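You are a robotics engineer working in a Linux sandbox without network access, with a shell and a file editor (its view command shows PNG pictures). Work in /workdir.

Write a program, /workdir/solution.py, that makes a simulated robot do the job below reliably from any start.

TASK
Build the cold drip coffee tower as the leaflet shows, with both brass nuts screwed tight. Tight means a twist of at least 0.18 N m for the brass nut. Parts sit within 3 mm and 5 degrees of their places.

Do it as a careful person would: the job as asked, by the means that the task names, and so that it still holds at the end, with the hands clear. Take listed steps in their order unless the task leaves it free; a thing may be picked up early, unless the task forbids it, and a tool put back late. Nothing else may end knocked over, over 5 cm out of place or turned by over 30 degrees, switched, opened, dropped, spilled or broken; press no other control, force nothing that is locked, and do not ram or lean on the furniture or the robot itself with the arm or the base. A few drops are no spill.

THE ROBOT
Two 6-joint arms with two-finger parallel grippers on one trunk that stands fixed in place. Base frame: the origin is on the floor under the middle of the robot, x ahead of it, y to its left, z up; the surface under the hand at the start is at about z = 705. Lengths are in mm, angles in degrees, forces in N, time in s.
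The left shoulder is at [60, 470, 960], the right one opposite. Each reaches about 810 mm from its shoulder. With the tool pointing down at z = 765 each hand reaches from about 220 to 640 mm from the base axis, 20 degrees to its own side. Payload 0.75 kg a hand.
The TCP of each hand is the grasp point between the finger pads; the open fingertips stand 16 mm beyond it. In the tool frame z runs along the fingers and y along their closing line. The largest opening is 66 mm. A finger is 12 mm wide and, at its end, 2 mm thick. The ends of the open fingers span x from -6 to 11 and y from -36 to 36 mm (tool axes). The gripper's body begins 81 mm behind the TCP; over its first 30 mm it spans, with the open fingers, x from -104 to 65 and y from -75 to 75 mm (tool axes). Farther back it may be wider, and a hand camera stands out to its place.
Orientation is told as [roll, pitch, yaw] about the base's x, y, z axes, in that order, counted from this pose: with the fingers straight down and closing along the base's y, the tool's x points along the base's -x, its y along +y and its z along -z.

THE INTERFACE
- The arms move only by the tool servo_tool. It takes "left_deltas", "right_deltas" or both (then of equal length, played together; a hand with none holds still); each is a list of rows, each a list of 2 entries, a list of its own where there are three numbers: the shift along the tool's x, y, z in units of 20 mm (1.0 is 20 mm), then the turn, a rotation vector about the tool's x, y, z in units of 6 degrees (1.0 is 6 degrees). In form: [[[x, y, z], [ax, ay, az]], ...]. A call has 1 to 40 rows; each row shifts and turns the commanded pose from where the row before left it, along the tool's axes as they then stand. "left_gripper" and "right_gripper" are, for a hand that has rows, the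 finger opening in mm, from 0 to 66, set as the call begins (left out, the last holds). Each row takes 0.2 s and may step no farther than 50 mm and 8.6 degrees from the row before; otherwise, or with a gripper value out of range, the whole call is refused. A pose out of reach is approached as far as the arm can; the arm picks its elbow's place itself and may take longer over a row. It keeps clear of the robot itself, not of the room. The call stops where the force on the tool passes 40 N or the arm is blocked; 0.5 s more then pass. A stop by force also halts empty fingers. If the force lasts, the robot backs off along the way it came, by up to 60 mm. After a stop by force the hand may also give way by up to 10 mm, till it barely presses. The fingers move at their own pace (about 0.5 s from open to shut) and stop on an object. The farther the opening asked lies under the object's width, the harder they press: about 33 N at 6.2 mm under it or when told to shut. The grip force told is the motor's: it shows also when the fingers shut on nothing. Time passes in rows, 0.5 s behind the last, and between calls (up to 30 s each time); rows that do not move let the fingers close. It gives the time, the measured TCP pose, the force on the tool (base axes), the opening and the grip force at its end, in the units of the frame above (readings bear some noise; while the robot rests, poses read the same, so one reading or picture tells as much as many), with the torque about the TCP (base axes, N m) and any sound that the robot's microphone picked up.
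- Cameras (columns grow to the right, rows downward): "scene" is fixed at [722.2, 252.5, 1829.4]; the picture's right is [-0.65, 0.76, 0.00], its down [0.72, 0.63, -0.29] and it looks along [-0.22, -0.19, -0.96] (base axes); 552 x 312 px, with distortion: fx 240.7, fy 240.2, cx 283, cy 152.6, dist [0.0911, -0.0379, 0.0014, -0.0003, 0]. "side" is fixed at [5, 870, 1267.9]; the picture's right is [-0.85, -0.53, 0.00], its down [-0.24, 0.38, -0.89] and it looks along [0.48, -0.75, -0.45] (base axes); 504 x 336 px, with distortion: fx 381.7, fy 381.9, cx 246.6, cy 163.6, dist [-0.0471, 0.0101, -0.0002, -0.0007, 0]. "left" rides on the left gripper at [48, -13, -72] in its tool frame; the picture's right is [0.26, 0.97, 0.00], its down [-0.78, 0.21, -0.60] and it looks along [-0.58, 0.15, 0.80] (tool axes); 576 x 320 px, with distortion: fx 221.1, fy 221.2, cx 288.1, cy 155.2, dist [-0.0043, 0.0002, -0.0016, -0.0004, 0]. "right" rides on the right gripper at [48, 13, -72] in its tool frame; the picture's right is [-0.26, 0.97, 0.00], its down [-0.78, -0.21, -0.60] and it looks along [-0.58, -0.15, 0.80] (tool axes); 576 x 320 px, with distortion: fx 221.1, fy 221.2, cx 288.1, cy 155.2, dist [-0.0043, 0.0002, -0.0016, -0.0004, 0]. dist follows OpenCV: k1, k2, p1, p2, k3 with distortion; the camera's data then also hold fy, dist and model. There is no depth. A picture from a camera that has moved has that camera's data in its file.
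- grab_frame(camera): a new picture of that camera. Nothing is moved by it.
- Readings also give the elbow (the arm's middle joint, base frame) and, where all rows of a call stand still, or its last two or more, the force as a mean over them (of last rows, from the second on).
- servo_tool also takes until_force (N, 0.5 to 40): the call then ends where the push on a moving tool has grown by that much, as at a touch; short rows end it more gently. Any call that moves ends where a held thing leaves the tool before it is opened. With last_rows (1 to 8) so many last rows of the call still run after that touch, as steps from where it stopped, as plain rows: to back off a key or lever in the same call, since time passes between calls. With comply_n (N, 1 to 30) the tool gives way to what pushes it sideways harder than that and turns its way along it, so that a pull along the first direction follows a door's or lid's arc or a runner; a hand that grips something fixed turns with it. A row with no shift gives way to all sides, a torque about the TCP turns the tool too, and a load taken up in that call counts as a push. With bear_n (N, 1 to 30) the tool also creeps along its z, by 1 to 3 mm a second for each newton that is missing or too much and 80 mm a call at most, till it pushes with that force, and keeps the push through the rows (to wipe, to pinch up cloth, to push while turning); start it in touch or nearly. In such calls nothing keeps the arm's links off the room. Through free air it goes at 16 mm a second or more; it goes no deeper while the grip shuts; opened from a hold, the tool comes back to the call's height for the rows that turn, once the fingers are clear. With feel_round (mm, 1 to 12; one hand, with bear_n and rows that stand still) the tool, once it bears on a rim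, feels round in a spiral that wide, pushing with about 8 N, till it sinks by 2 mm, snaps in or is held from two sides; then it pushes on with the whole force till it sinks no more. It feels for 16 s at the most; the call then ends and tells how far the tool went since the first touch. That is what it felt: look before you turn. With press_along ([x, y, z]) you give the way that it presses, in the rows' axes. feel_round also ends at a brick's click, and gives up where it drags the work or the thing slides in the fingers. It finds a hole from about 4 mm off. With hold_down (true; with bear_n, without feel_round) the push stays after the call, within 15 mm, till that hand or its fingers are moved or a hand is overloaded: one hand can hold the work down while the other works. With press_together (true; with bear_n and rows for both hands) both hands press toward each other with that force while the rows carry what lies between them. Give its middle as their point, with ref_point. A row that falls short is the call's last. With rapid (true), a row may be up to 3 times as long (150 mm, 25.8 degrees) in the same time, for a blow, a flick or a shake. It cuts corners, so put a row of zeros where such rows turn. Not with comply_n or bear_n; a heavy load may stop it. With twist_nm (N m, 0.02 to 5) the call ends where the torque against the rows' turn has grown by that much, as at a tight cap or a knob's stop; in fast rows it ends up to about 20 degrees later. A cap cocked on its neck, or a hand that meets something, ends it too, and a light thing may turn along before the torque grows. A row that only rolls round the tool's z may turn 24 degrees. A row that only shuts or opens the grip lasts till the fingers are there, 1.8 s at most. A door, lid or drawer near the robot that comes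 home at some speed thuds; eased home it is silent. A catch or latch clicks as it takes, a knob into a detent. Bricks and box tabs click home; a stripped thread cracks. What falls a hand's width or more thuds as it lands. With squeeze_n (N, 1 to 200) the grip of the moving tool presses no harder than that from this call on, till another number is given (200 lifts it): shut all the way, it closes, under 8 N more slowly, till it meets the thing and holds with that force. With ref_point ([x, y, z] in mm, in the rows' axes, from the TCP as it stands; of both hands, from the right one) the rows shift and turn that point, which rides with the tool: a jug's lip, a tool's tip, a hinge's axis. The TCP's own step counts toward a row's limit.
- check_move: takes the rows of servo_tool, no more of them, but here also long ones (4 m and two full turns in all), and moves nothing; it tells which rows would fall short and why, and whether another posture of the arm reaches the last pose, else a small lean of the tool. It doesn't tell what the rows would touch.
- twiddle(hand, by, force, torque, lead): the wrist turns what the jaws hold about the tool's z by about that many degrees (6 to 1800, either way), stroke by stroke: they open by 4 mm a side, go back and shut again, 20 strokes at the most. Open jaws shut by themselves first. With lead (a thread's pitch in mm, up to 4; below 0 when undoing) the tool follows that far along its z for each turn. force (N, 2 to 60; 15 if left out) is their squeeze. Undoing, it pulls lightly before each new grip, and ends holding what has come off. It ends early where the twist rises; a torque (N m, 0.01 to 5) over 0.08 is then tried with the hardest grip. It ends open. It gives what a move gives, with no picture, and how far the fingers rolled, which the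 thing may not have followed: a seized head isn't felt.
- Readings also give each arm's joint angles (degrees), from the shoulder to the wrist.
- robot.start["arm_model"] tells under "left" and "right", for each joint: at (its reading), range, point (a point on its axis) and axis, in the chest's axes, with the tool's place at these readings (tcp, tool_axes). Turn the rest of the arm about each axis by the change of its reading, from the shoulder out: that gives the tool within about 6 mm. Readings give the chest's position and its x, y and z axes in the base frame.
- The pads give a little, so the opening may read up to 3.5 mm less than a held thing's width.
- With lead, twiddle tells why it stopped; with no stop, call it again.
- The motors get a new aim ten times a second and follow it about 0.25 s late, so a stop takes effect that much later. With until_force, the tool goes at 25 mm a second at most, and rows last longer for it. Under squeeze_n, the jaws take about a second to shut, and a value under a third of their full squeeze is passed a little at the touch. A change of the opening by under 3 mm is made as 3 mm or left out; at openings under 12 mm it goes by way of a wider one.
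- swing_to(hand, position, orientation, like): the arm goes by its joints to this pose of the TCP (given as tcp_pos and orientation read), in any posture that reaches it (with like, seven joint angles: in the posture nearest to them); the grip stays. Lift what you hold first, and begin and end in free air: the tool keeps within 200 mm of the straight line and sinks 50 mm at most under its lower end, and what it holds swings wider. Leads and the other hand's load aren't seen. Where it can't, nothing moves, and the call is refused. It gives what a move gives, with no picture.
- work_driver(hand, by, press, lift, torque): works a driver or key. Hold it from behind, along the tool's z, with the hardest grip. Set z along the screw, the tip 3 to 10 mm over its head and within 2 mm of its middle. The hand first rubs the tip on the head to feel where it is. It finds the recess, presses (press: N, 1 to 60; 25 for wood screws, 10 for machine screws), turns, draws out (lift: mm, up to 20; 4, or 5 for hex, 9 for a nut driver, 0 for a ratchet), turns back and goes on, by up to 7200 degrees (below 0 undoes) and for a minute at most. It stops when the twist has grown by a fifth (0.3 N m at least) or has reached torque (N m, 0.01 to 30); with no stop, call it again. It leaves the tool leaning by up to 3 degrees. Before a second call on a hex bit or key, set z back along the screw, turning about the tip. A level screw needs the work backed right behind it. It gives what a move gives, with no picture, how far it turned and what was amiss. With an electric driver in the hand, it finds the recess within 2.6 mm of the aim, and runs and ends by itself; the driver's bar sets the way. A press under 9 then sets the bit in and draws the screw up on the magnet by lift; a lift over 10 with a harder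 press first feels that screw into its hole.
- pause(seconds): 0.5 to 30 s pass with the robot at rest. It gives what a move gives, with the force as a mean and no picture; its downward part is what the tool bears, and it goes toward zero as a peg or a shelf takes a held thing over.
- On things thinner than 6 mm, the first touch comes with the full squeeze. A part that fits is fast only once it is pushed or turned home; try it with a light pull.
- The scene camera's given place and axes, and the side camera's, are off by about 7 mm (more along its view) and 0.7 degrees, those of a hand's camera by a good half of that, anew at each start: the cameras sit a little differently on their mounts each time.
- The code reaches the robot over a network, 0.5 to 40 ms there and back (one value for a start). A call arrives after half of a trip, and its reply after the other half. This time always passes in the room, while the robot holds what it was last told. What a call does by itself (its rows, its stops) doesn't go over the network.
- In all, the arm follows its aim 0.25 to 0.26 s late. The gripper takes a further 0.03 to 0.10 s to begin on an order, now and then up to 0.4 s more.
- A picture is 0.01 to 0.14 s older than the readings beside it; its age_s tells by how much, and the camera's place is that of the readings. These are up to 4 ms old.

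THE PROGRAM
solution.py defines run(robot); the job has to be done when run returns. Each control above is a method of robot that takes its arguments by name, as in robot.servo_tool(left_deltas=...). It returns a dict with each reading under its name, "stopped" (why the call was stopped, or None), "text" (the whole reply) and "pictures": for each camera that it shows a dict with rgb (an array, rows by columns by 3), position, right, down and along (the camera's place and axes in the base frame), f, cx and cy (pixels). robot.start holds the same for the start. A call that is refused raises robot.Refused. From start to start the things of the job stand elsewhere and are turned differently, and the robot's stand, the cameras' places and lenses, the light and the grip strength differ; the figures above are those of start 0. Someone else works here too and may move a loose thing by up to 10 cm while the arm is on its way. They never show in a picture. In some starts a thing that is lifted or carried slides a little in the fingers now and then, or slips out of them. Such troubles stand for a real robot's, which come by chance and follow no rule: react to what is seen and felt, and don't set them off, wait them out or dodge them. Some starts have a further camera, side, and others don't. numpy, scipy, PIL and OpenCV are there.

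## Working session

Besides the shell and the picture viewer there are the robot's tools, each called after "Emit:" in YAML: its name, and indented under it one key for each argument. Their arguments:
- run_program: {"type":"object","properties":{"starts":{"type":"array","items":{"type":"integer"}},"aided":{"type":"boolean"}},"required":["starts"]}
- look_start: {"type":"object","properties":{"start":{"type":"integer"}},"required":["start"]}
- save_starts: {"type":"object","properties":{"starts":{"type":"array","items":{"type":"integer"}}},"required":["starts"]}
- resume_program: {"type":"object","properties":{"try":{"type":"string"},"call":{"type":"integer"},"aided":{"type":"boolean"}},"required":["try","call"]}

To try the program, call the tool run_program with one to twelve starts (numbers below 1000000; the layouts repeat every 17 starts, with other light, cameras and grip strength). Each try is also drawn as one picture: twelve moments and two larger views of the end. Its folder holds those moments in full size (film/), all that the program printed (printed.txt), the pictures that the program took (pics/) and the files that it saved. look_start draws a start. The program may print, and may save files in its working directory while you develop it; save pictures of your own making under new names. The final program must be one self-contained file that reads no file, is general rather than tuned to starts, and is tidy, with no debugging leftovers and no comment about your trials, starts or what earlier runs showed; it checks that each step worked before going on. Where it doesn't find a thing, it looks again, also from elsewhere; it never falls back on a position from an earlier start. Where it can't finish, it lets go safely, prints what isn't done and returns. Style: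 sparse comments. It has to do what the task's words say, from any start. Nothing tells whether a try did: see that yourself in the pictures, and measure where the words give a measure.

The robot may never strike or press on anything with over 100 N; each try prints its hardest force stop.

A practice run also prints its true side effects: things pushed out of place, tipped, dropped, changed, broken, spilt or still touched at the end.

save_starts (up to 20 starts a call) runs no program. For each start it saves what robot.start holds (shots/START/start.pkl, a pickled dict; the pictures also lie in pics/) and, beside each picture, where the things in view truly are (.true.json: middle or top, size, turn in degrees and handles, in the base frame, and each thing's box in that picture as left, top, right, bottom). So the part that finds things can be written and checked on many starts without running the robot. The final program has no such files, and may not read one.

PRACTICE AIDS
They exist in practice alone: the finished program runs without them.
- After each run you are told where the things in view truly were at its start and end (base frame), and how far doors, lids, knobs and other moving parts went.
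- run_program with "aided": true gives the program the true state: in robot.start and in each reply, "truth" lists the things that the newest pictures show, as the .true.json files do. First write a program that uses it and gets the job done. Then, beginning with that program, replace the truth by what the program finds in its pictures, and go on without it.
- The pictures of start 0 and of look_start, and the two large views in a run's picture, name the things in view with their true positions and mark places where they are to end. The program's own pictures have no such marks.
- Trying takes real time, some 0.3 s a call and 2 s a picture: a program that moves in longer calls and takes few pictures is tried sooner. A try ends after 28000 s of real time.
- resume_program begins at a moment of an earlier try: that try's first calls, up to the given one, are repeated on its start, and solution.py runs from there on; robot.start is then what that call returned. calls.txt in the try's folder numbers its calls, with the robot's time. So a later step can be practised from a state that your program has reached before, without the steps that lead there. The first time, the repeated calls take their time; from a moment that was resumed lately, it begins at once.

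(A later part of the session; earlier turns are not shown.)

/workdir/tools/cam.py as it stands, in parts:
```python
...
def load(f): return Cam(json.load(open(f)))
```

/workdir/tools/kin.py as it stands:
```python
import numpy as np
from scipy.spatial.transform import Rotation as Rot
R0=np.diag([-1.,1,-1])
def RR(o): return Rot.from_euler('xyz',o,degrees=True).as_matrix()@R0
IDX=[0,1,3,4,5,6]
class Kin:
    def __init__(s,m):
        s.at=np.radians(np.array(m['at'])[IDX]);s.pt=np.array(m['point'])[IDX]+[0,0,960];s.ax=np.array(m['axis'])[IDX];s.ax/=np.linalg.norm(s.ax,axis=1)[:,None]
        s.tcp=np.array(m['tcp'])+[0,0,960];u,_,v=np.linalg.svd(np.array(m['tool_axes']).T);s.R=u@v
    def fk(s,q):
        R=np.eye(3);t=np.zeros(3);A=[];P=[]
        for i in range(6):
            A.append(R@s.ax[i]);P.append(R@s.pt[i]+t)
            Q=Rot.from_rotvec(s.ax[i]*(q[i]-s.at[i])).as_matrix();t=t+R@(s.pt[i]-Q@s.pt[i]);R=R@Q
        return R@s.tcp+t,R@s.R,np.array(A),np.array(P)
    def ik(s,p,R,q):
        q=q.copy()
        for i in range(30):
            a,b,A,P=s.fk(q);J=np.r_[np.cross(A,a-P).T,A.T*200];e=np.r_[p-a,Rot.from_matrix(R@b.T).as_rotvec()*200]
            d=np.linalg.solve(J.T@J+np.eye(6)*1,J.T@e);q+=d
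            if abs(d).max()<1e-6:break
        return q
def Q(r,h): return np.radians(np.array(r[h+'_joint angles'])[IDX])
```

View /workdir/v/a.png

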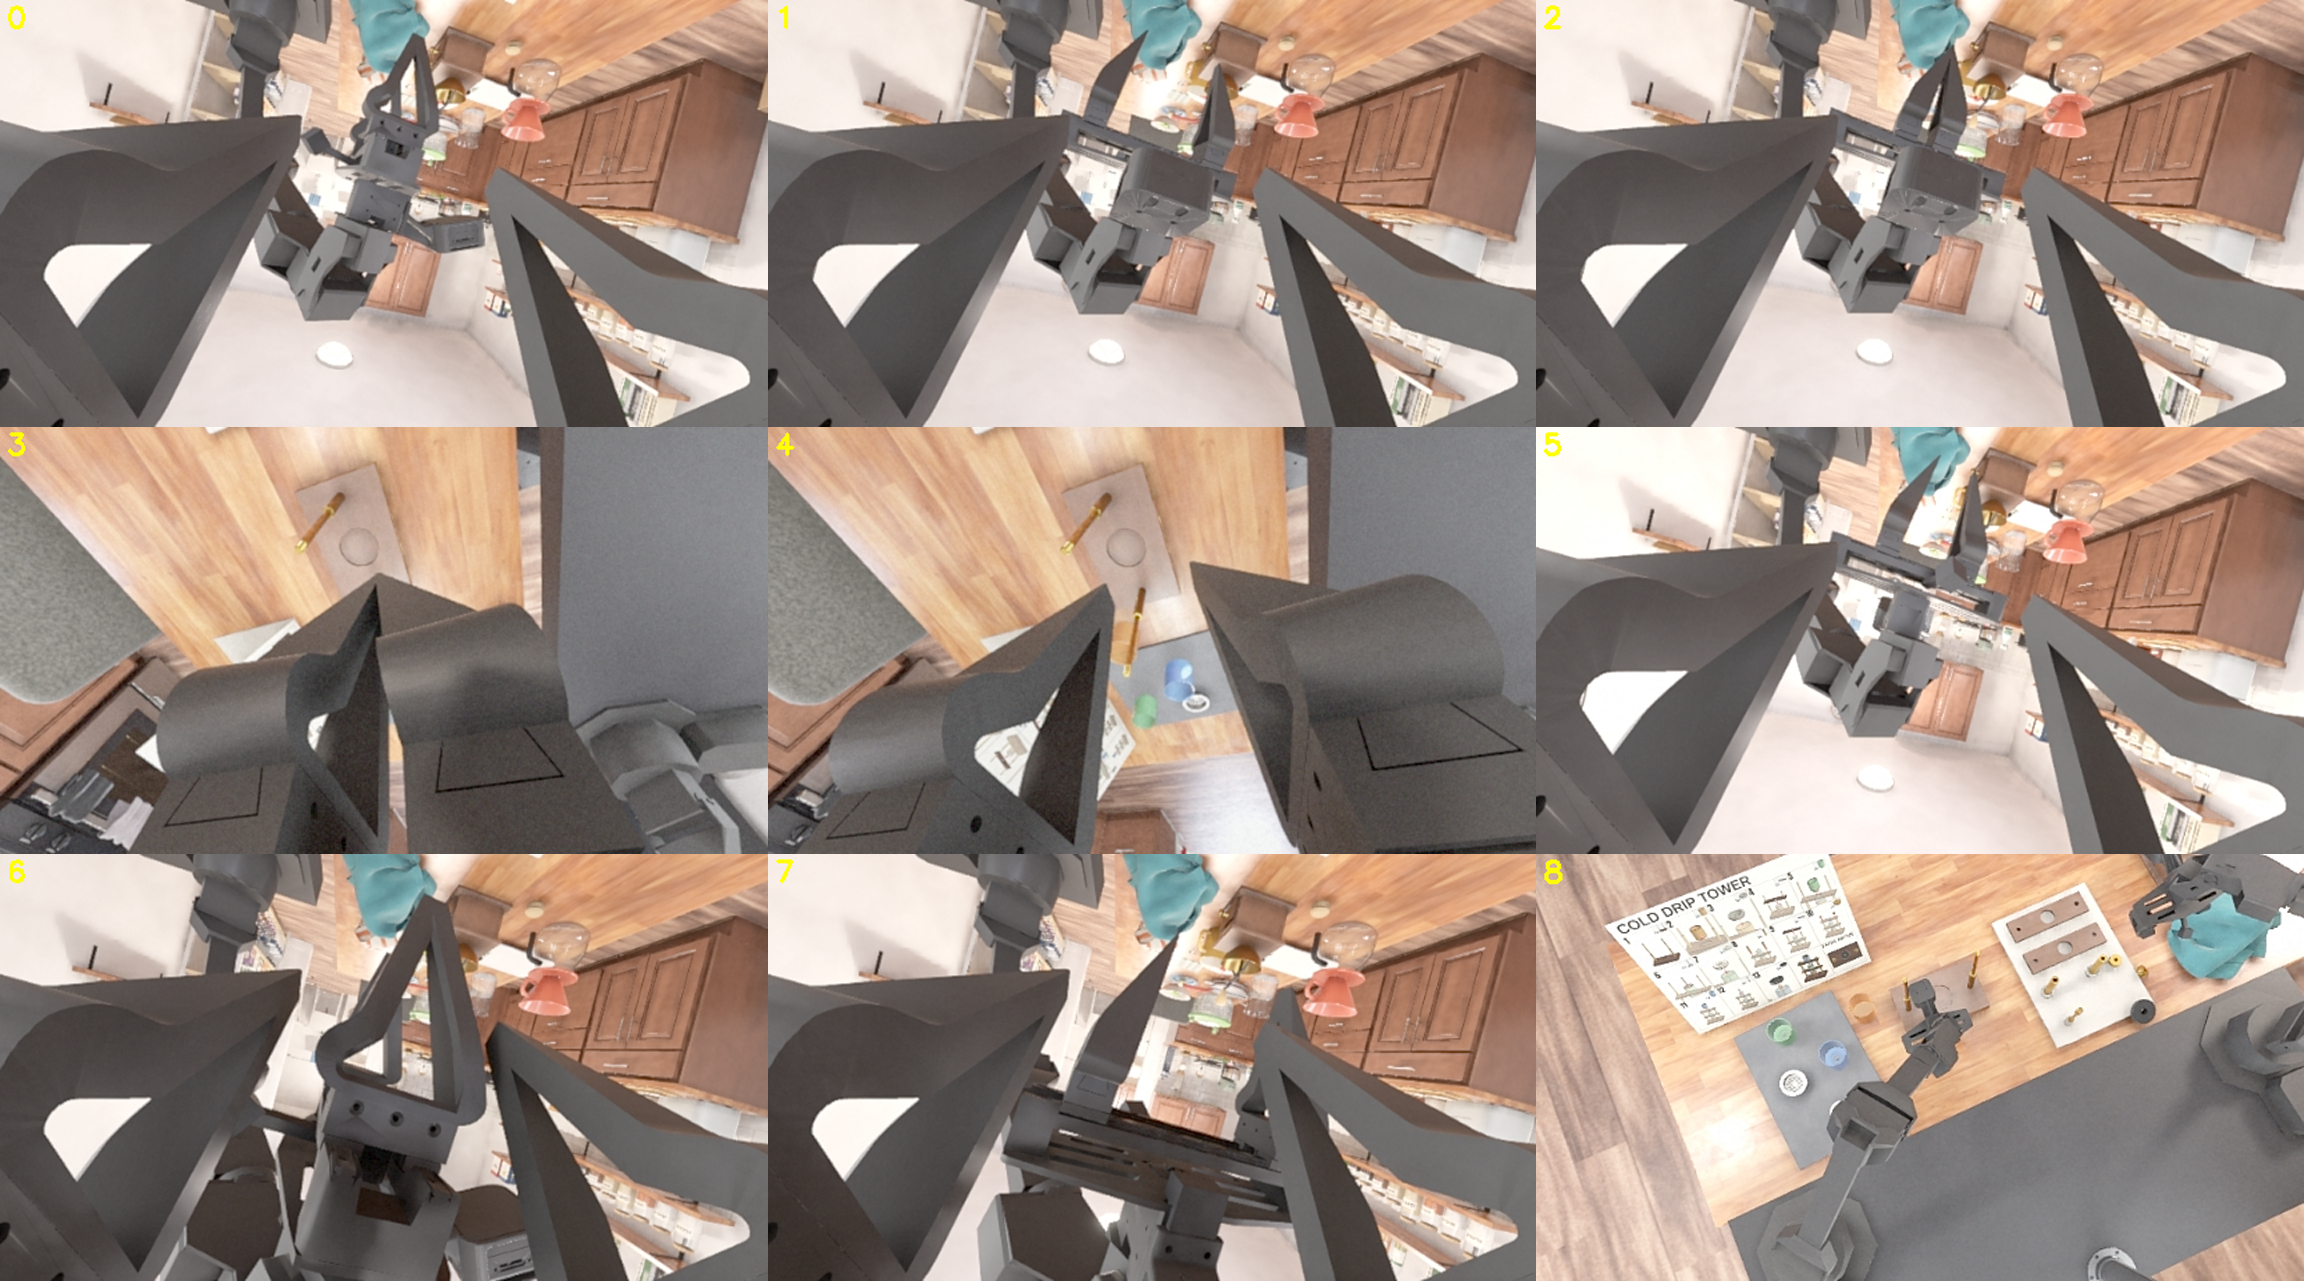

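```bash
cd /workdir && python - <<'E'
import pickle,numpy as np
for s in (0,5):
    S=pickle.load(open(f'shots/{s}/start.pkl','rb'))
    print(S.keys())
    for h in('left','right'):
        print(h); 
        for k,v in S['arm_model'][h].items(): print('  ',k,v)
    print(S['chest position'],S['chest axes'])
    print({k:v for k,v in S['pictures']['left'].items() if k!='rgb'})
E
cat tools/an2.py; cat dev/p1.py; cat runs/004_start13/calls.txt | head -30
```

```text
dict_keys(['stopped', 'text', 'time', 'left_tcp_pos', 'left_orientation', 'left_force', 'left_wrist_torque', 'left_opening', 'left_finger_force', 'left_joint angles', 'left_elbow', 'right_tcp_pos', 'right_orientation', 'right_force', 'right_wrist_torque', 'right_opening', 'right_finger_force', 'right_joint angles', 'right_elbow', 'chest position', 'chest axes', 'pictures', 'arm_model'])
left
   at [43.42, 19.76, 0.0, 82.21, -0.01, 79.28, 43.22]
   range [[-175.0, 175.0], [-104.0, 70.0], [0.0, 0.0], [2.0, 178.0], [-175.0, 175.0], [-105.0, 126.0], [-175.0, 175.0]]
   point [[60.0, 470.0, -48.0], [60.0, 470.0, 0.0], [60.0, 470.0, 0.0], [174.4, 361.8, 262.2], [316.5, 227.3, 220.7], [387.5, 160.1, 200.0], [385.9, 161.6, 95.3]]
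   axis [[0.0, 0.0, -1.0], [0.6873, 0.7264, 0.0], [0.0, 0.0, 0.0], [0.6873, 0.7264, 0.0], [-0.7106, 0.6724, 0.2073], [0.6873, 0.7263, 0.0002], [0.0156, -0.015, 0.9998]]
   slides [False, False, False, False, False, False, False]
   tcp [384.5, 163.1, 0.3]
   tool_axes [[-0.9999, 0.0025, 0.0148], [0.0028, 0.9999, 0.015], [-0.0148, 0.015, -0.9998]]
right
   at [51.33, 13.08, 0.0, 78.32, 0.01, 89.74, 51.09]
   range [[-175.0, 175.0], [-104.0, 70.0], [0.0, 0.0], [2.0, 178.0], [-175.0, 175.0], [-105.0, 126.0], [-175.0, 175.0]]
   point [[60.0, -470.0, -48.1], [60.0, -470.0, 0.0], [60.0, -470.0, 0.0], [138.7, -371.7, 278.8], [263.6, -215.6, 273.9], [326.1, -137.6, 271.5], [324.8, -139.2, 166.7]]
   axis [[0.0, 0.0, 1.0], [-0.7807, 0.6249, 0.0], [0.0, 0.0, 0.0], [-0.7807, 0.6249, 0.0], [0.6247, 0.7805, -0.0243], [-0.7807, 0.6249, 0.0001], [-0.0124, -0.0153, -0.9998]]
   slides [False, False, False, False, False, False, False]
   tcp [323.7, -140.6, 71.8]
   tool_axes [[-0.9999, -0.0033, 0.0117], [-0.0035, 0.9999, -0.0152], [-0.0116, -0.0153, -0.9998]]
[-0.1, 0.1, 960.0] [[1.0, 0.0, 0.0], [0.0, 1.0, 0.0], [0.0, 0.0, 1.0]]
{'position': array([ 337.2,  150.5, 1032.8]), 'right': array([-0.2536,  0.9671,  0.0175]), 'down': array([0.7843, 0.1951, 0.5888]), 'along': array([ 0.5661,  0.163 , -0.8081]), 'f': 221.1, 'cx': 288.1, 'cy': 155.2, 'fy': 221.2, 'dist': array([-0.0043,  0.0002, -0.0016, -0.0004,  0.    ]), 'model': 'radial', 'age_s': 0.075}
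dict_keys(['stopped', 'text', 'time', 'left_tcp_pos', 'left_orientation', 'left_force', 'left_wrist_torque', 'left_opening', 'left_finger_force', 'left_joint angles', 'left_elbow', 'right_tcp_pos', 'right_orientation', 'right_force', 'right_wrist_torque', 'right_opening', 'right_finger_force', 'right_joint angles', 'right_elbow', 'chest position', 'chest axes', 'pictures', 'arm_model'])
left
   at [61.72, 25.35, 0.0, 55.01, 0.08, 101.04, 61.44]
   range [[-175.0, 175.0], [-104.0, 70.0], [0.0, 0.0], [2.0, 178.0], [-175.0, 175.0], [-105.0, 126.0], [-175.0, 175.0]]
   point [[60.0, 470.0, -48.0], [60.0, 470.0, 0.0], [60.0, 470.0, 0.0], [146.4, 309.5, 245.6], [239.8, 135.9, 279.1], [286.5, 49.1, 295.8], [285.2, 51.2, 191.1]]
   axis [[0.0, 0.0, -1.0], [0.8806, 0.4739, 0.0], [0.0, 0.0, 0.0], [0.8806, 0.4739, 0.0], [-0.4672, 0.8682, -0.1674], [0.8807, 0.4736, -0.0014], [0.0128, -0.0208, 0.9997]]
   slides [False, False, False, False, False, False, False]
   tcp [284.0, 53.2, 96.2]
   tool_axes [[-0.9999, 0.0041, 0.0121], [0.0043, 0.9998, 0.0208], [-0.012, 0.0208, -0.9997]]
right
   at [22.57, 15.58, 0.0, 87.11, 0.15, 78.49, 22.29]
   range [[-175.0, 175.0], [-104.0, 70.0], [0.0, 0.0], [2.0, 178.0], [-175.0, 175.0], [-105.0, 126.0], [-175.0, 175.0]]
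   point [[60.0, -470.0, -48.1], [60.0, -470.0, 0.0], [60.0, -470.0, 0.0], [187.4, -417.1, 273.0], [367.6, -342.2, 229.0], [457.7, -304.7, 207.1], [455.5, -305.3, 102.3]]
   axis [[0.0, 0.0, 1.0], [-0.3838, 0.9234, 0.0], [0.0, 0.0, 0.0], [-0.3838, 0.9234, 0.0], [0.9009, 0.3744, -0.2197], [-0.3832, 0.9237, 0.0026], [-0.0201, -0.0055, -0.9998]]
   slides [False, False, False, False, False, False, False]
   tcp [453.7, -305.9, 7.4]
   tool_axes [[-0.9998, -0.0034, 0.0193], [-0.0035, 1.0, -0.0055], [-0.0193, -0.0055, -0.9998]]
[-0.1, 0.1, 959.9] [[1.0, 0.0, 0.0], [0.0, 1.0, 0.0], [0.0, 0.0, 1.0]]
{'position': array([ 236.7,   38.3, 1128.6]), 'right': array([-0.252 ,  0.9674,  0.0242]), 'down': array([0.7841, 0.1895, 0.591 ]), 'along': array([ 0.5672,  0.1679, -0.8064]), 'f': 221.1, 'cx': 288.1, 'cy': 155.2, 'fy': 221.2, 'dist': array([-0.0043,  0.0002, -0.0016, -0.0004,  0.    ]), 'model': 'radial', 'age_s': 0.038}
import sys,pickle;sys.path.insert(0,'tools')
from kin import *;from cam import *
from scipy.optimize import least_squares
np.set_printoptions(precision=2,suppress=True,linewidth=200)
run=sys.argv[1];D=pickle.load(open(run+'/log.pkl','rb'));B=pickle.load(open(run+'/ba.pkl','rb'))
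P=[l for l in D['log'] if l['kind']=='pic']
K={h:Kin(D['start']['arm_model'][h]) for h in('left','right')}
good=np.bincount(B['ci'],B['e']<1,len(P))>60
M={}
for h in K:
    C=Cam(D['start']['pictures'][h]);r=D['start'];Rr=RR(r[h+'_orientation']);M[h]=(Rr.T@(C.p-r[h+'_tcp_pos']),Rr.T@C.R);print(h,M[h][0])
data=[]
for i,l in enumerate(P):
    if not good[i]:continue
    h=l['hand'];r=l['read'];C=Cam(l['pic']);Rt=C.R@M[h][1].T;pt=C.p-Rt@M[h][0]
    q=K[h].ik(pt,Rt,Q(r,h));qc=K[h].ik(l['cmd_p'],l['cmd_R'],q)
    if i%6==0:print(np.degrees(q-Q(r,h)),pt-r[h+'_tcp_pos'])
    p,R,A,Pt=K[h].fk(q)
    com=[(Pt[1]+Pt[2])/2,(Pt[2]+Pt[4])/2,Pt[5]];m=[.8,.9,1.1]
    g=np.array([0]+[sum(m[k]*np.cross(com[k]-Pt[j],[0,0,-9.81])@A[j]/1000 for k in range(3) if k>=(0,0,1,2,2,2)[j]) for j in range(1,6)])
    data.append((h,q,qc,g,B['p'][i],B['R'][i],i))
def res(x,mode):
    o=[];G=Rot.from_rotvec(x[:3]/100).as_matrix();c=np.array([420,40,720])
    for h,q,qc,g,p,R,i in data:
        y=x[7:37] if h=='left' else x[37:67]
        e=np.degrees(q-qc)-g*np.array([0,.15,.3,0,0,0])
        dq=y[:6]+('g' in mode)*y[12:18]*g+('b' in mode)*y[18:24]*np.tanh(e/.2)+('l' in mode)*y[24:30]*e
        a,b,_,_=K[h].fk(q+np.radians(dq));pc=a+b@(M[h][0]+y[6:9]);Rc=b@Rot.from_rotvec(np.radians(y[9:12])).as_matrix()@M[h][1]
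        pw=G@(p-c)*(1+x[6]/100)+c+x[3:6]
        o.append(np.r_[pw-pc,Rot.from_matrix(G@R@Rc.T).as_rotvec()*250])
    return np.r_[np.ravel(o),x*.05]
for mode in('','g','gb','gl','gbl'):
    s=least_squares(res,np.zeros(67),args=(mode,),loss='soft_l1');r=s.fun[:-67].reshape(-1,6)
    print(mode,'rms',r.std(0),'G',s.x[:7])
    for y in(s.x[7:37],s.x[37:]):print('   off',y[:6],'mount',y[6:12],'g',y[12:18],'b',y[18:24],'l',y[24:])
def run(robot):
    print(str(robot.start['truth'])[:600])
    L=H(robot,'left');R=H(robot,'right')
    L.swing([330,330,1000],[0,0,0]);R.swing([330,-330,1000],[0,0,0])
    B=np.array([422.,40,740]);rng=np.random.default_rng(1)
    for h,sg in((L,1),(R,-1)):
        for i in range(26):
            for k in range(50):
                yaw=rng.uniform(-100,40)*sg;pitch=rng.uniform(-30,15);roll=rng.uniform(-12,12)
                p,Rm=h.viewpose(B,yaw,pitch,rng.uniform(290,400),aim=(-.3,0,.9),roll=roll)
                if p[2]>975 and p[0]>190 and h.ok(p,Rm):break
            else: continue
            h.go(p,Rm);h.snap('base')
        h.go([330,330*sg,1000],RR([0,0,0]))
    for h,name,T in((L,'jar',(489,206,745)),(L,'tank',(409,305,755)),(L,'cup',(506,388,750)),(L,'strainer',(397,412,725)),(L,'filter',(299,346,740)),(R,'valve',(269,-202,770)),(R,'sleeve',(354,-192,760)),(R,'nut',(354,-364,725)),(R,'shelf',(519,-277,725))):
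        for yaw,pitch,d in((0,10,170),(0,-15,170),(-50,-20,170),(50,-20,170)):
            p,Rm=h.viewpose(T,yaw,pitch,d)
            while p[2]<(835 if h is L else 850):d+=5;p,Rm=h.viewpose(T,yaw,pitch,d)
            if abs(p[1]-40)<190 and abs(p[0]-422)<130 or p[0]<230 or not h.ok(p,Rm):print('skip',name,yaw);continue
            h.go(p,Rm);h.snap(name)
    save(robot)
1 1.8 s swing_to
2 3.0 s swing_to
3 3.0 s check_move
4 3.0 s check_move
5 5.5 s servo_tool
6 5.6 s grab_frame
7 5.6 s check_move
8 8.3 s servo_tool
9 8.3 s grab_frame
10 8.4 s check_move
11 8.4 s check_move
12 8.4 s check_move
13 11.5 s servo_tool
14 11.5 s grab_frame
15 11.6 s check_move
16 11.6 s check_move
17 15.1 s servo_tool
18 15.1 s grab_frame
19 15.1 s check_move
20 16.7 s servo_tool
21 16.7 s grab_frame
22 16.7 s check_move
23 16.7 s check_move
24 20.2 s servo_tool
25 20.3 s grab_frame
26 20.3 s check_move
27 23.3 s servo_tool
28 23.3 s grab_frame
29 23.4 s check_move
30 23.4 s check_move
```

```bash
mkdir -p /workdir/src && cd /workdir && cat > src/a_geom.py <<'E'
"""Builds the cold drip coffee tower with two arms, guided by the hand cameras."""
import itertools

import cv2
import numpy as np
import scipy.sparse as sparse
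from scipy.spatial import ConvexHull

cv2.setNumThreads(1)

TABLE = 705.0
EX, EY, EZ = np.eye(3)
rad, deg, norm = np.radians, np.degrees, np.linalg.norm


class Trouble(Exception):
    """A step did not work."""


# ---------------------------------------------------------------- geometry

def unit(v):
    return v / np.maximum(norm(v, axis=-1, keepdims=True), 1e-12)


def rot(vector):
    return cv2.Rodrigues(np.asarray(vector, float))[0]


def rotvec(R):
    v = np.array([R[2, 1] - R[1, 2], R[0, 2] - R[2, 0], R[1, 0] - R[0, 1]]) / 2
    sine, cosine = norm(v), (np.trace(R) - 1) / 2
    if cosine < -0.99:
        return cv2.Rodrigues(np.ascontiguousarray(R))[0].ravel()
    return v * np.arctan2(sine, cosine) / max(sine, 1e-12)


def rx(a):
    c, s = np.cos(a), np.sin(a)
    return np.array([[1, 0, 0], [0, c, -s], [0, s, c]])


def ry(a):
    c, s = np.cos(a), np.sin(a)
    return np.array([[c, 0, s], [0, 1, 0], [-s, 0, c]])


def rz(a):
    c, s = np.cos(a), np.sin(a)
    return np.array([[c, -s, 0], [s, c, 0], [0, 0, 1]])


def squared_up(R):
    u, _, v = np.linalg.svd(np.asarray(R, float))
    return u @ v


def pose(p=(0, 0, 0), R=np.eye(3)):
    T = np.eye(4)
    T[:3, :3], T[:3, 3] = R, p
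    return T


def inverse(T):
    return pose(-T[:3, :3].T @ T[:3, 3], T[:3, :3].T)


def apply(T, points):
    return np.asarray(points, float) @ T[:3, :3].T + T[:3, 3]


def shifted(T, step):
    return pose(T[:3, 3] + step, T[:3, :3])


def nudged(T, x):
    """T shifted by x[:3] and turned about its own origin by x[3:], both in the outer axes."""
    return pose(T[:3, 3] + x[:3], rot(x[3:]) @ T[:3, :3])


def difference(A, B):
    """The nudge that takes B to A."""
    return np.r_[A[:3, 3] - B[:3, 3], rotvec(A[:3, :3] @ B[:3, :3].T)]


def angle(a, b):
    return np.arccos(np.clip(unit(a) @ unit(b), -1, 1))


def turn_onto(a, b):
    axis = np.cross(a, b)
    if norm(axis) < 1e-9:
        axis = np.cross(a, EX if abs(a[0]) < 0.9 else EY)
    return rot(unit(axis) * angle(a, b))


def wrap(a):
    return (a + np.pi) % (2 * np.pi) - np.pi


def cross_matrices(v):
    o = np.zeros(len(v))
    return np.stack([o, -v[:, 2], v[:, 1], v[:, 2], o, -v[:, 0], -v[:, 1], v[:, 0], o], 1).reshape(-1, 3, 3)


def camera_pose(picture):
    return pose(picture["position"], squared_up(np.array([picture[k] for k in ("right", "down", "along")]).T))


# ---------------------------------------------------------------- kinematics

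class Chain:
    """One arm's kinematics. Angles are radians, signed alike for both arms."""

    JOINTS = [0, 1, 3, 4, 5, 6]

    def __init__(self, start, name):
        model = start["arm_model"][name]
        chest = np.round(start["chest position"])
        points = np.array(model["point"])[self.JOINTS] + chest
        flip = np.sign(model["axis"][0][2])
        self.signs = np.array([flip, 1, 1, flip, 1, flip])
        self.limits = rad(np.array(model["range"])[self.JOINTS])
        at = rad(np.array(model["at"])[self.JOINTS]) * self.signs
        tool = pose(model["tcp"] + chest, squared_up(np.array(model["tool_axes"]).T))
        self.shoulder = points[1]
        upper = (rz(at[0]) @ ry(at[1])).T @ (points[2] - points[1])
        self.upper, self.bend = norm(upper), np.arctan2(upper[0], upper[2])
        self.fore = norm(points[4] - points[2])
        self.hand = norm(tool[:3, 3] - points[4])
        self.told_mount = inverse(tool) @ camera_pose(start["pictures"][name])
        self.mount = self.told_mount.copy()
        self.offsets = np.zeros(6)

    def links(self, q):
        """Tool pose, joint axes and a point on each axis."""
        waist = rz(q[0])
        elbow = self.shoulder + self.upper * waist @ ry(q[1] + self.bend)[:, 2]
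        fore = waist @ ry(q[1] + q[2])
        wrist = elbow + self.fore * fore[:, 2]
        rolled = fore @ rz(q[3])
        R = rolled @ ry(q[4]) @ rz(q[5])
        axes = np.array([EZ, waist[:, 1], waist[:, 1], fore[:, 2], rolled[:, 1], R[:, 2]])
        points = np.array([self.shoulder, self.shoulder, elbow, wrist, wrist, wrist])
        return pose(wrist + self.hand * R[:, 2], R), axes, points

    def fk(self, q):
        return self.links(q)[0]

    def jacobian(self, q, point=None):
        T, axes, points = self.links(q)
        return np.r_[np.cross(axes, (T[:3, 3] if point is None else point) - points).T, axes.T]

    def ik(self, T, near=None):
        """The elbow-up posture for a tool pose, or None out of reach."""
        w = T[:3, 3] - self.hand * T[:3, 2] - self.shoulder
        d = norm(w)
        if not abs(self.upper - self.fore) + 1 < d < self.upper + self.fore - 0.01:
            return None
        q0, slope = np.arctan2(w[1], w[0]), np.arctan2(np.hypot(w[0], w[1]), w[2])
        upper = slope - np.arccos((self.upper ** 2 + d * d - self.fore ** 2) / (2 * self.upper * d))
        fore = slope + np.arccos((self.fore ** 2 + d * d - self.upper ** 2) / (2 * self.fore * d))
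        M = (rz(q0) @ ry(fore)).T @ T[:3, :3]
        q = np.array([q0, upper - self.bend, fore - upper + self.bend, np.arctan2(M[1, 2], M[0, 2]),
                      np.arccos(np.clip(M[2, 2], -1, 1)), np.arctan2(M[2, 1], -M[2, 0])])
        if near is not None and abs(wrap(q[3] - near[3])) > np.pi / 2:
            q[3:] = wrap(q[3] + np.pi), -q[4], wrap(q[5] + np.pi)
        return q

    def slack(self, q):
        """How far the posture stays from the joint limits, the stretched elbow and the straight wrist."""
        told = q - self.offsets
        return min((told - self.limits[:, 0]).min(), (self.limits[:, 1] - told).min(),
                   q[2] - self.bend - rad(14), q[4] - rad(14), rad(115) - abs(q[3]))

    def read(self, reply, name):
        o = rad(reply[name + "_orientation"])
        T = pose(reply[name + "_tcp_pos"], rz(o[2]) @ ry(o[1]) @ rx(o[0]) @ ry(np.pi))
        rough = rad(np.array(reply[name + "_joint angles"])[self.JOINTS]) * self.signs
        fine = self.ik(T, rough)
        return fine if fine is not None and abs(fine - rough).max() < rad(0.3) else rough

    def camera(self, told):
        return self.fk(told + self.offsets) @ self.mount
E
python - <<'E'
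import pickle,numpy as np
exec(open('/workdir/src/a_geom.py').read())
np.set_printoptions(precision=3,suppress=True,linewidth=200)
for s in range(17):
    S=pickle.load(open(f'/workdir/shots/{s}/start.pkl','rb'))
    for h in('left','right'):
        c=Chain(S,h);q=c.read(S,h)
        p=S['pictures'][h]
        if s<3 or h=='left':print(s,h,np.round([c.upper,deg(c.bend),c.fore,c.hand],2),c.told_mount[:3,3],rotvec(c.told_mount[:3,:3]),c.fk(q)[:3,3]-S[h+'_tcp_pos'],p['f'],p['cx'],p['rgb'].shape,S['chest position'])
D=pickle.load(open('/workdir/runs/004_start13/log.pkl','rb'))
C={h:Chain(D['start'],h) for h in('left','right')}
for l in [l for l in D['log'] if l['kind']=='pic'][::8]:
    c=C[l['cam']];q=c.read(l['read'],l['cam']);q2=c.ik(camera_pose(l['pic'])@inverse(c.told_mount),q);print(deg(q),deg(q2-q),deg(q)*c.signs-np.array(l['read'][l['cam']+'_joint angles'])[c.JOINTS])
E
```

```text
0 left [305.85  11.23 299.94 199.75] [ 48.337 -11.643 -71.974] [-0.544 -0.42   1.264] [0. 0. 0.] 221.1 288.1 (320, 576, 3) [-0.1, 0.1, 960.0]
0 right [305.92  11.23 299.96 199.74] [ 49.21   11.951 -72.921] [-0.449 -0.584  1.759] [0. 0. 0.] 221.1 288.1 (320, 576, 3) [-0.1, 0.1, 960.0]
1 left [305.89  11.23 299.96 199.75] [ 49.545 -12.02  -71.711] [-0.543 -0.416  1.264] [ 0. -0.  0.] 221.1 288.1 (320, 576, 3) [-0.1, 0.2, 960.0]
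1 right [305.83  11.22 300.04 199.74] [ 48.024  11.345 -73.283] [-0.447 -0.58   1.759] [0. 0. 0.] 221.1 288.1 (320, 576, 3) [-0.1, 0.2, 960.0]
2 left [305.87  11.23 299.96 199.76] [ 48.627 -12.171 -72.369] [-0.545 -0.418  1.265] [-0. -0. -0.] 221.1 288.1 (320, 576, 3) [-0.0, 0.0, 960.0]
2 right [305.84  11.23 299.94 199.74] [ 48.931  12.035 -72.897] [-0.449 -0.581  1.759] [-0. -0.  0.] 221.1 288.1 (320, 576, 3) [-0.0, 0.0, 960.0]
3 left [305.81  11.23 299.97 199.75] [ 48.107 -11.335 -71.876] [-0.545 -0.42   1.264] [0. 0. 0.] 221.1 288.1 (320, 576, 3) [-0.1, 0.1, 959.9]
4 left [305.86  11.22 300.03 199.75] [ 49.384 -12.95  -72.184] [-0.544 -0.42   1.262] [ 0. -0.  0.] 221.1 288.1 (320, 576, 3) [-0.2, 0.0, 960.0]
5 left [305.85  11.23 299.93 199.66] [ 48.111 -13.597 -72.121] [-0.544 -0.417  1.264] [ 0. -0. -0.] 221.1 288.1 (320, 576, 3) [-0.1, 0.1, 959.9]
6 left [305.89  11.23 299.95 199.74] [ 48.176 -13.462 -72.13 ] [-0.543 -0.419  1.263] [ 0. -0.  0.] 221.1 288.1 (320, 576, 3) [-0.0, 0.0, 960.0]
7 left [305.89  11.22 300.02 199.65] [ 47.55  -11.853 -71.256] [-0.542 -0.419  1.265] [ 0. -0.  0.] 221.1 288.1 (320, 576, 3) [0.0, -0.1, 960.1]
8 left [305.91  11.23 299.96 199.76] [ 47.734 -11.509 -72.061] [-0.543 -0.419  1.263] [-0.  0.  0.] 221.1 288.1 (320, 576, 3) [0.0, 0.0, 959.9]
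9 left [305.82  11.23 299.96 199.75] [ 47.196 -13.317 -72.064] [-0.545 -0.418  1.264] [ 0. -0. -0.] 221.1 288.1 (320, 576, 3) [-0.0, 0.0, 960.1]
10 left [305.86  11.22 300.07 199.74] [ 47.26  -13.417 -72.182] [-0.544 -0.419  1.265] [ 0.  0. -0.] 221.1 288.1 (320, 576, 3) [-0.2, 0.1, 959.9]
11 left [305.85  11.23 299.95 199.75] [ 49.145 -12.087 -72.005] [-0.544 -0.418  1.262] [0. 0. 0.] 221.1 288.1 (320, 576, 3) [0.2, 0.1, 960.0]
12 left [305.84  11.21 300.05 199.75] [ 48.511 -13.723 -72.061] [-0.545 -0.418  1.264] [-0.  0. -0.] 221.1 288.1 (320, 576, 3) [-0.1, -0.1, 959.9]
13 left [305.88  11.23 299.96 199.75] [ 47.583 -13.861 -72.202] [-0.545 -0.419  1.265] [ 0.  0. -0.] 221.1 288.1 (320, 576, 3) [-0.0, -0.0, 960.0]
14 left [305.84  11.22 300.   199.76] [ 48.947 -11.933 -72.018] [-0.543 -0.417  1.265] [ 0. -0. -0.] 221.1 288.1 (320, 576, 3) [-0.1, 0.1, 960.1]
15 left [305.83  11.23 299.97 199.75] [ 48.582 -14.141 -72.055] [-0.544 -0.419  1.266] [ 0. -0. -0.] 221.1 288.1 (320, 576, 3) [-0.1, 0.1, 960.0]
16 left [305.85  11.23 299.97 199.66] [ 47.515 -13.133 -71.977] [-0.542 -0.419  1.265] [ 0. -0.  0.] 221.1 288.1 (320, 576, 3) [0.0, -0.1, 960.0]
[-48.759  45.014  34.779  -4.366 107.394   3.013] [ 0.113  0.465 -0.878  0.012  0.475  0.096] [ 0.059  0.014  0.079 -0.034 -0.106  0.087]
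[-50.01   43.831  30.298  -6.601 110.452 -23.208] [ 0.031  0.055 -0.068  0.078  0.063  0.067] [ 0.01   0.031 -0.102  0.001  0.052  0.108]
[-47.035  31.844  60.445  -7.996  88.873  -6.739] [ 0.127  0.22  -0.302 -0.007  0.172  0.127] [ 0.035 -0.056  0.145 -0.104 -0.127  0.139]
[-53.362  28.653  61.594  -1.913  89.552 -14.956] [ 0.068  0.044 -0.05  -0.003  0.072  0.122] [-0.038 -0.047 -0.006  0.013 -0.048  0.056]
[62.388 19.536 77.821 -1.713 69.583 38.129] [-0.052  0.176 -0.191  0.088 -0.047 -0.143] [-0.012  0.036  0.021 -0.013 -0.017  0.129]
[ 66.781  15.642  82.985 -10.038  69.918  12.739] [-0.134  0.224 -0.342 -0.082  0.086 -0.14 ] [-0.019  0.042 -0.015 -0.038  0.018  0.139]
[ 66.085   5.028 103.518 -10.103  51.017  22.89 ] [-0.139  0.247 -0.276 -0.055  0.057 -0.066] [-0.015 -0.072  0.018 -0.003 -0.083  0.09 ]
[ -45.788   20.148  111.566   25.096   54.42  -111.008] [-0.169  0.052  0.077  0.02  -0.174 -0.236] [-0.012  0.048 -0.034 -0.096  0.12   0.108]
[ -39.565    9.176  128.938   28.797   46.411 -109.672] [-0.205  0.068 -0.013 -0.016 -0.088 -0.204] [ 0.065  0.076  0.038 -0.097  0.011  0.172]
[ 42.475  -0.533 139.045   6.71   23.005 -13.309] [-0.018  0.21  -0.218 -0.202 -0.095  0.182] [-0.025 -0.033 -0.055  0.21   0.005 -0.209]
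[ 10.935  11.698 122.733  22.999  33.466 -56.584] [ 0.071  0.179 -0.278 -0.008  0.037  0.116] [ 0.035 -0.002  0.033 -0.001 -0.034  0.016]
```

```bash
cd /workdir && python - <<'E'
import pickle,numpy as np
exec(open('/workdir/src/a_geom.py').read())
np.set_printoptions(precision=3,suppress=True,linewidth=200)
D=pickle.load(open('/workdir/runs/004_start13/log.pkl','rb'))
C={h:Chain(D['start'],h) for h in('left','right')}
for h in C:
  c=C[h];A=[];B=[]
  for l in [l for l in D['log'] if l['kind']=='pic' and l['cam']==h]:
    r=l['read'];q=c.read(r,h);M=inverse(c.fk(q))@camera_pose(l['pic']);A.append(np.r_[M[:3,3],deg(rotvec(M[:3,:3]))])
    rough=rad(np.array(r[h+'_joint angles'])[c.JOINTS])*c.signs
    M=inverse(c.fk(rough))@camera_pose(l['pic']);B.append(np.r_[M[:3,3],deg(rotvec(M[:3,:3]))])
  A=np.array(A);print(h,np.median(A,0),A.std(0));print(np.median(B,0),np.std(B,0));print(A[:8]);print('start',c.told_mount[:3,3],deg(rotvec(c.told_mount[:3,:3])))
S=D['start']
print(S['arm_model']['left']['tcp'],S['left_tcp_pos'])
E
```

```text
left [ 47.496 -13.587 -71.917 -31.184 -24.016  72.484] [0.562 0.659 0.28  0.046 0.042 0.046]
[ 47.471 -13.566 -71.811 -31.22  -24.052  72.434] [0.626 0.705 0.328 0.044 0.065 0.046]
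[[ 46.829 -12.704 -72.508 -31.179 -23.982  72.49 ]
 [ 48.074 -13.851 -71.551 -31.195 -24.059  72.398]
 [ 46.995 -12.38  -72.062 -31.243 -23.934  72.541]
 [ 48.092 -14.13  -71.728 -31.183 -24.066  72.41 ]
 [ 48.149 -14.076 -71.58  -31.176 -24.052  72.477]
 [ 47.149 -12.512 -71.931 -31.195 -23.98   72.546]
 [ 47.769 -13.976 -72.04  -31.268 -24.019  72.455]
 [ 47.455 -12.62  -71.687 -31.148 -24.024  72.496]]
start [ 47.583 -13.861 -72.202] [-31.213 -24.027  72.467]
right [ 47.149  13.523 -73.252 -25.697 -33.438 100.832] [0.627 0.548 0.322 0.055 0.055 0.049]
[ 47.168  13.597 -73.203 -25.716 -33.487 100.868] [0.61  0.606 0.361 0.07  0.061 0.062]
[[ 46.654  13.288 -73.65  -25.706 -33.506 100.836]
 [ 46.69   13.143 -73.363 -25.691 -33.366 100.752]
 [ 47.172  12.735 -72.896 -25.651 -33.466 100.729]
 [ 47.087  13.98  -73.335 -25.671 -33.417 100.903]
 [ 47.979  13.944 -73.466 -25.79  -33.393 100.842]
 [ 47.357  13.716 -72.856 -25.738 -33.48  100.832]
 [ 47.433  14.241 -72.958 -25.81  -33.303 100.826]
 [ 47.578  13.762 -73.359 -25.778 -33.456 100.832]]
start [ 48.224  13.973 -73.532] [-25.729 -33.399 100.851]
[281.8, 66.0, 92.5] [281.7, 66.0, 1052.5]
```

```bash
cd /workdir && python - <<'E'
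import pickle,numpy as np
exec(open('/workdir/src/a_geom.py').read())
np.set_printoptions(precision=3,suppress=True,linewidth=200)
D=pickle.load(open('/workdir/runs/004_start13/log.pkl','rb'))
C={h:Chain(D['start'],h) for h in('left','right')}
for h in C:
  c=C[h];A=[];b=[];X=[]
  for l in [l for l in D['log'] if l['kind']=='pic' and l['cam']==h]:
    r=l['read'];q=c.read(r,h);T=c.fk(q);P=camera_pose(l['pic']);A.append(np.c_[T[:3,:3],np.eye(3)]);b.append(P[:3,3]-T[:3,3])
    qc=c.ik(pose(l['cmd_p'],l['cmd_R']),q)
    X.append(np.r_[(inverse(T)@P)[:3,3],deg(q-qc),deg(q)])
  A=np.vstack(A);b=np.concatenate(b);x=np.linalg.lstsq(A,b,rcond=None)[0];print(h,x,(A@x-b).std())
  X=np.array(X);print(np.corrcoef(X.T)[:3,3:]);print(X[:26,:9])
E
```

```text
Traceback (most recent call last):
  File "<stdin>", line 11, in <module>
TypeError: unsupported operand type(s) for -: 'float' and 'NoneType'
```

```bash
cd /workdir && python - <<'E'
import pickle,numpy as np
exec(open('/workdir/src/a_geom.py').read())
np.set_printoptions(precision=2,suppress=True,linewidth=200)
D=pickle.load(open('/workdir/runs/004_start13/log.pkl','rb'))
C={h:Chain(D['start'],h) for h in('left','right')}
for h in C:
  c=C[h];A=[];b=[];X=[]
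  for l in [l for l in D['log'] if l['kind']=='pic' and l['cam']==h]:
    r=l['read'];q=c.read(r,h);T=c.fk(q);P=camera_pose(l['pic']);A.append(np.c_[T[:3,:3],np.eye(3)]);b.append(P[:3,3]-T[:3,3])
    qc=c.ik(pose(l['cmd_p'],l['cmd_R']),q)
    if qc is None: continue
    X.append(np.r_[(inverse(T)@P)[:3,3],deg(q-qc),deg(q)])
  A=np.vstack(A);b=np.concatenate(b);x=np.linalg.lstsq(A,b,rcond=None)[0];print(h,x,(A@x-b).std())
  X=np.array(X);print(np.corrcoef(X.T)[:3,3:]);print(X[:20,:9])
E
```

```text
left [ 48.4  -12.78 -72.39   0.68  -1.13  -0.43] 0.17242502742471374
[[ 0.5  -0.22  0.07 -0.17  0.18  0.46 -0.09 -0.08  0.25  0.6  -0.28 -0.76]
 [-0.5   0.2  -0.12  0.28 -0.15 -0.5   0.15 -0.04 -0.13 -0.54  0.17  0.8 ]
 [-0.25  0.09 -0.25  0.32  0.14 -0.35  0.14 -0.3   0.21 -0.32 -0.32  0.34]]
[[ 46.83 -12.7  -72.51   0.27   0.29   1.21   0.09  -0.12  -0.44]
 [ 48.07 -13.85 -71.55   0.14   0.37   0.94  -0.37   0.22   0.59]
 [ 46.99 -12.38 -72.06  -0.28   0.4    1.04   0.09   0.    -0.61]
 [ 48.09 -14.13 -71.73   0.27   0.77   0.41  -0.33   0.03   0.6 ]
 [ 48.15 -14.08 -71.58   0.16   0.54   0.99   0.7    0.04  -0.49]
 [ 47.15 -12.51 -71.93   0.28   2.18  -0.45   0.1    0.47  -0.7 ]
 [ 47.77 -13.98 -72.04   0.03  -0.07   2.19  -0.08  -0.6    0.39]
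 [ 47.46 -12.62 -71.69  -0.43   1.6   -0.26   0.77   0.24  -0.71]
 [ 47.36 -13.43 -72.06   0.09   0.05   1.62   0.34  -0.16   0.25]
 [ 47.52 -12.26 -71.59  -0.42   2.05  -0.84   0.59   0.8   -0.73]
 [ 47.36 -13.3  -71.73   0.19   0.78   0.56  -0.33   0.19   0.78]
 [ 47.92 -13.97 -72.04   0.12   0.29   1.17   0.25   0.11   0.6 ]
 [ 47.27 -13.21 -72.25  -0.28   0.11   1.66   0.44  -0.57  -0.62]
 [ 47.68 -13.71 -71.5   -0.03   1.52   0.07  -0.14   0.11   0.65]
 [ 47.89 -14.09 -71.68   0.19   1.96  -0.17  -0.25   0.39   0.79]
 [ 47.06 -12.1  -71.58  -0.29   0.24   1.08   0.81  -0.17  -0.74]
 [ 46.74 -12.8  -72.07  -0.01   0.32   1.27   0.29  -0.23   0.35]
 [ 47.22 -12.17 -71.84  -0.03   1.97  -0.16   0.07   0.22  -0.45]
 [ 46.91 -12.86 -71.9   -0.43   1.91  -0.23   0.36   0.62   0.32]
 [ 47.34 -13.81 -71.7    0.02   1.32   0.27  -0.3    0.34   0.51]]
right [ 48.26  12.82 -72.59   0.26   1.28   0.78] 0.1880724297448633
[[-0.2  -0.09 -0.09  0.11  0.01 -0.36 -0.02 -0.08  0.34 -0.48 -0.26  0.78]
 [-0.17 -0.03 -0.16  0.14  0.11 -0.4   0.12 -0.16  0.32 -0.37 -0.34  0.77]
 [ 0.11  0.16 -0.06  0.05  0.12  0.04 -0.12 -0.24  0.06  0.36 -0.16 -0.45]]
[[ 46.65  13.29 -73.65  -0.22   0.24   1.46   0.21  -0.03   0.36]
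 [ 46.69  13.14 -73.36   0.15   0.06   1.93  -0.35  -0.63   0.32]
 [ 47.17  12.74 -72.9   -0.18   2.09  -0.46  -0.18   0.4    0.7 ]
 [ 47.09  13.98 -73.34  -0.26   0.07   1.92   0.12  -0.58  -0.36]
 [ 47.98  13.94 -73.47   0.36   0.13   1.99   0.04  -0.61  -0.19]
 [ 47.36  13.72 -72.86  -0.28   1.85   0.03   0.44   0.21   0.14]
 [ 47.43  14.24 -72.96  -0.05   1.69   1.26  -0.33  -0.06   0.5 ]
 [ 47.58  13.76 -73.36  -0.11   0.02   2.04   0.4   -0.62  -0.33]
 [ 47.59  14.17 -73.14   0.23   2.05   0.07  -0.2    0.2    0.67]
 [ 47.15  12.87 -73.34   0.4    1.79   0.38   0.13   0.09   0.68]
 [ 46.71  12.73 -73.69   0.06   1.59   1.3   -0.32  -0.25   0.66]
 [ 46.92  13.51 -72.99  -0.39   1.6    0.08   0.45   0.29  -0.55]
 [ 47.2   13.68 -73.03  -0.37   0.02   1.39   0.5   -0.12  -0.57]
 [ 46.59  12.8  -72.79  -0.09   0.67   0.65  -0.25   0.03   0.33]
 [ 46.87  12.94 -73.14  -0.17   0.02   1.71   0.36  -0.6   -0.6 ]
 [ 46.68  12.44 -73.13   0.05   0.67   0.76   0.02  -0.22   0.4 ]
 [ 46.94  13.8  -72.57  -0.43   1.43   0.13   0.89  -0.05  -1.12]
 [ 46.9   12.26 -72.5    0.14  -0.9    4.82   0.01  -1.79   0.03]
 [ 47.37  13.16 -72.9   -0.44   1.58   0.59   0.39   0.1   -0.79]
 [ 47.02  13.44 -73.4   -0.48   0.1    1.88   0.34  -0.61  -0.65]]
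```

```bash
cd /workdir && python - <<'E'
import pickle,cv2,numpy as np
ims=[]
for h in('left','right'):
  for s in range(0,12):
    S=pickle.load(open(f'shots/{s}/start.pkl','rb'));im=S['pictures'][h]['rgb'][:,:,::-1]
    im=(255*(im/255.)**.6).astype(np.uint8)
    c=cv2.resize(im[70:170,190:390],None,fx=2.8,fy=2.8,interpolation=cv2.INTER_CUBIC)
    for x in range(200,390,20):cv2.line(c,(int((x-190+.5)*2.8),0),(int((x-190+.5)*2.8),8),(0,255,0),1)
    for y in range(80,170,20):cv2.line(c,(0,int((y-70+.5)*2.8)),(560,int((y-70+.5)*2.8)),(0,255,0),1)
    ims.append(c)
cv2.imwrite('v/a.png',np.vstack([np.hstack(ims[k:k+4]) for k in range(0,len(ims),4)]))
D=pickle.load(open('runs/004_start13/log.pkl','rb'))
out=[]
for h in('left','right'):
    A=np.array([l['pic']['rgb'] for l in D['log'] if l['kind']=='pic' and l['cam']==h]).astype(np.float32)
    m=A.mean(0)[:,:,::-1]; m=np.clip(255*(m/160)**.7,0,255).astype(np.uint8)
    c=cv2.resize(m,None,fx=3,fy=3,interpolation=cv2.INTER_CUBIC)
    for x in range(0,576,50):cv2.putText(c,str(x),(x*3+1,12),0,.4,(0,0,255),1);cv2.line(c,(x*3+1,0),(x*3+1,960),(0,160,0),1)
    for y in range(0,320,50):cv2.putText(c,str(y),(0,y*3+1),0,.4,(0,0,255),1);cv2.line(c,(0,y*3+1),(1728,y*3+1),(0,160,0),1)
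    out.append(c)
cv2.imwrite('v/b.png',out[1])
E
```

```text
(no output)
```

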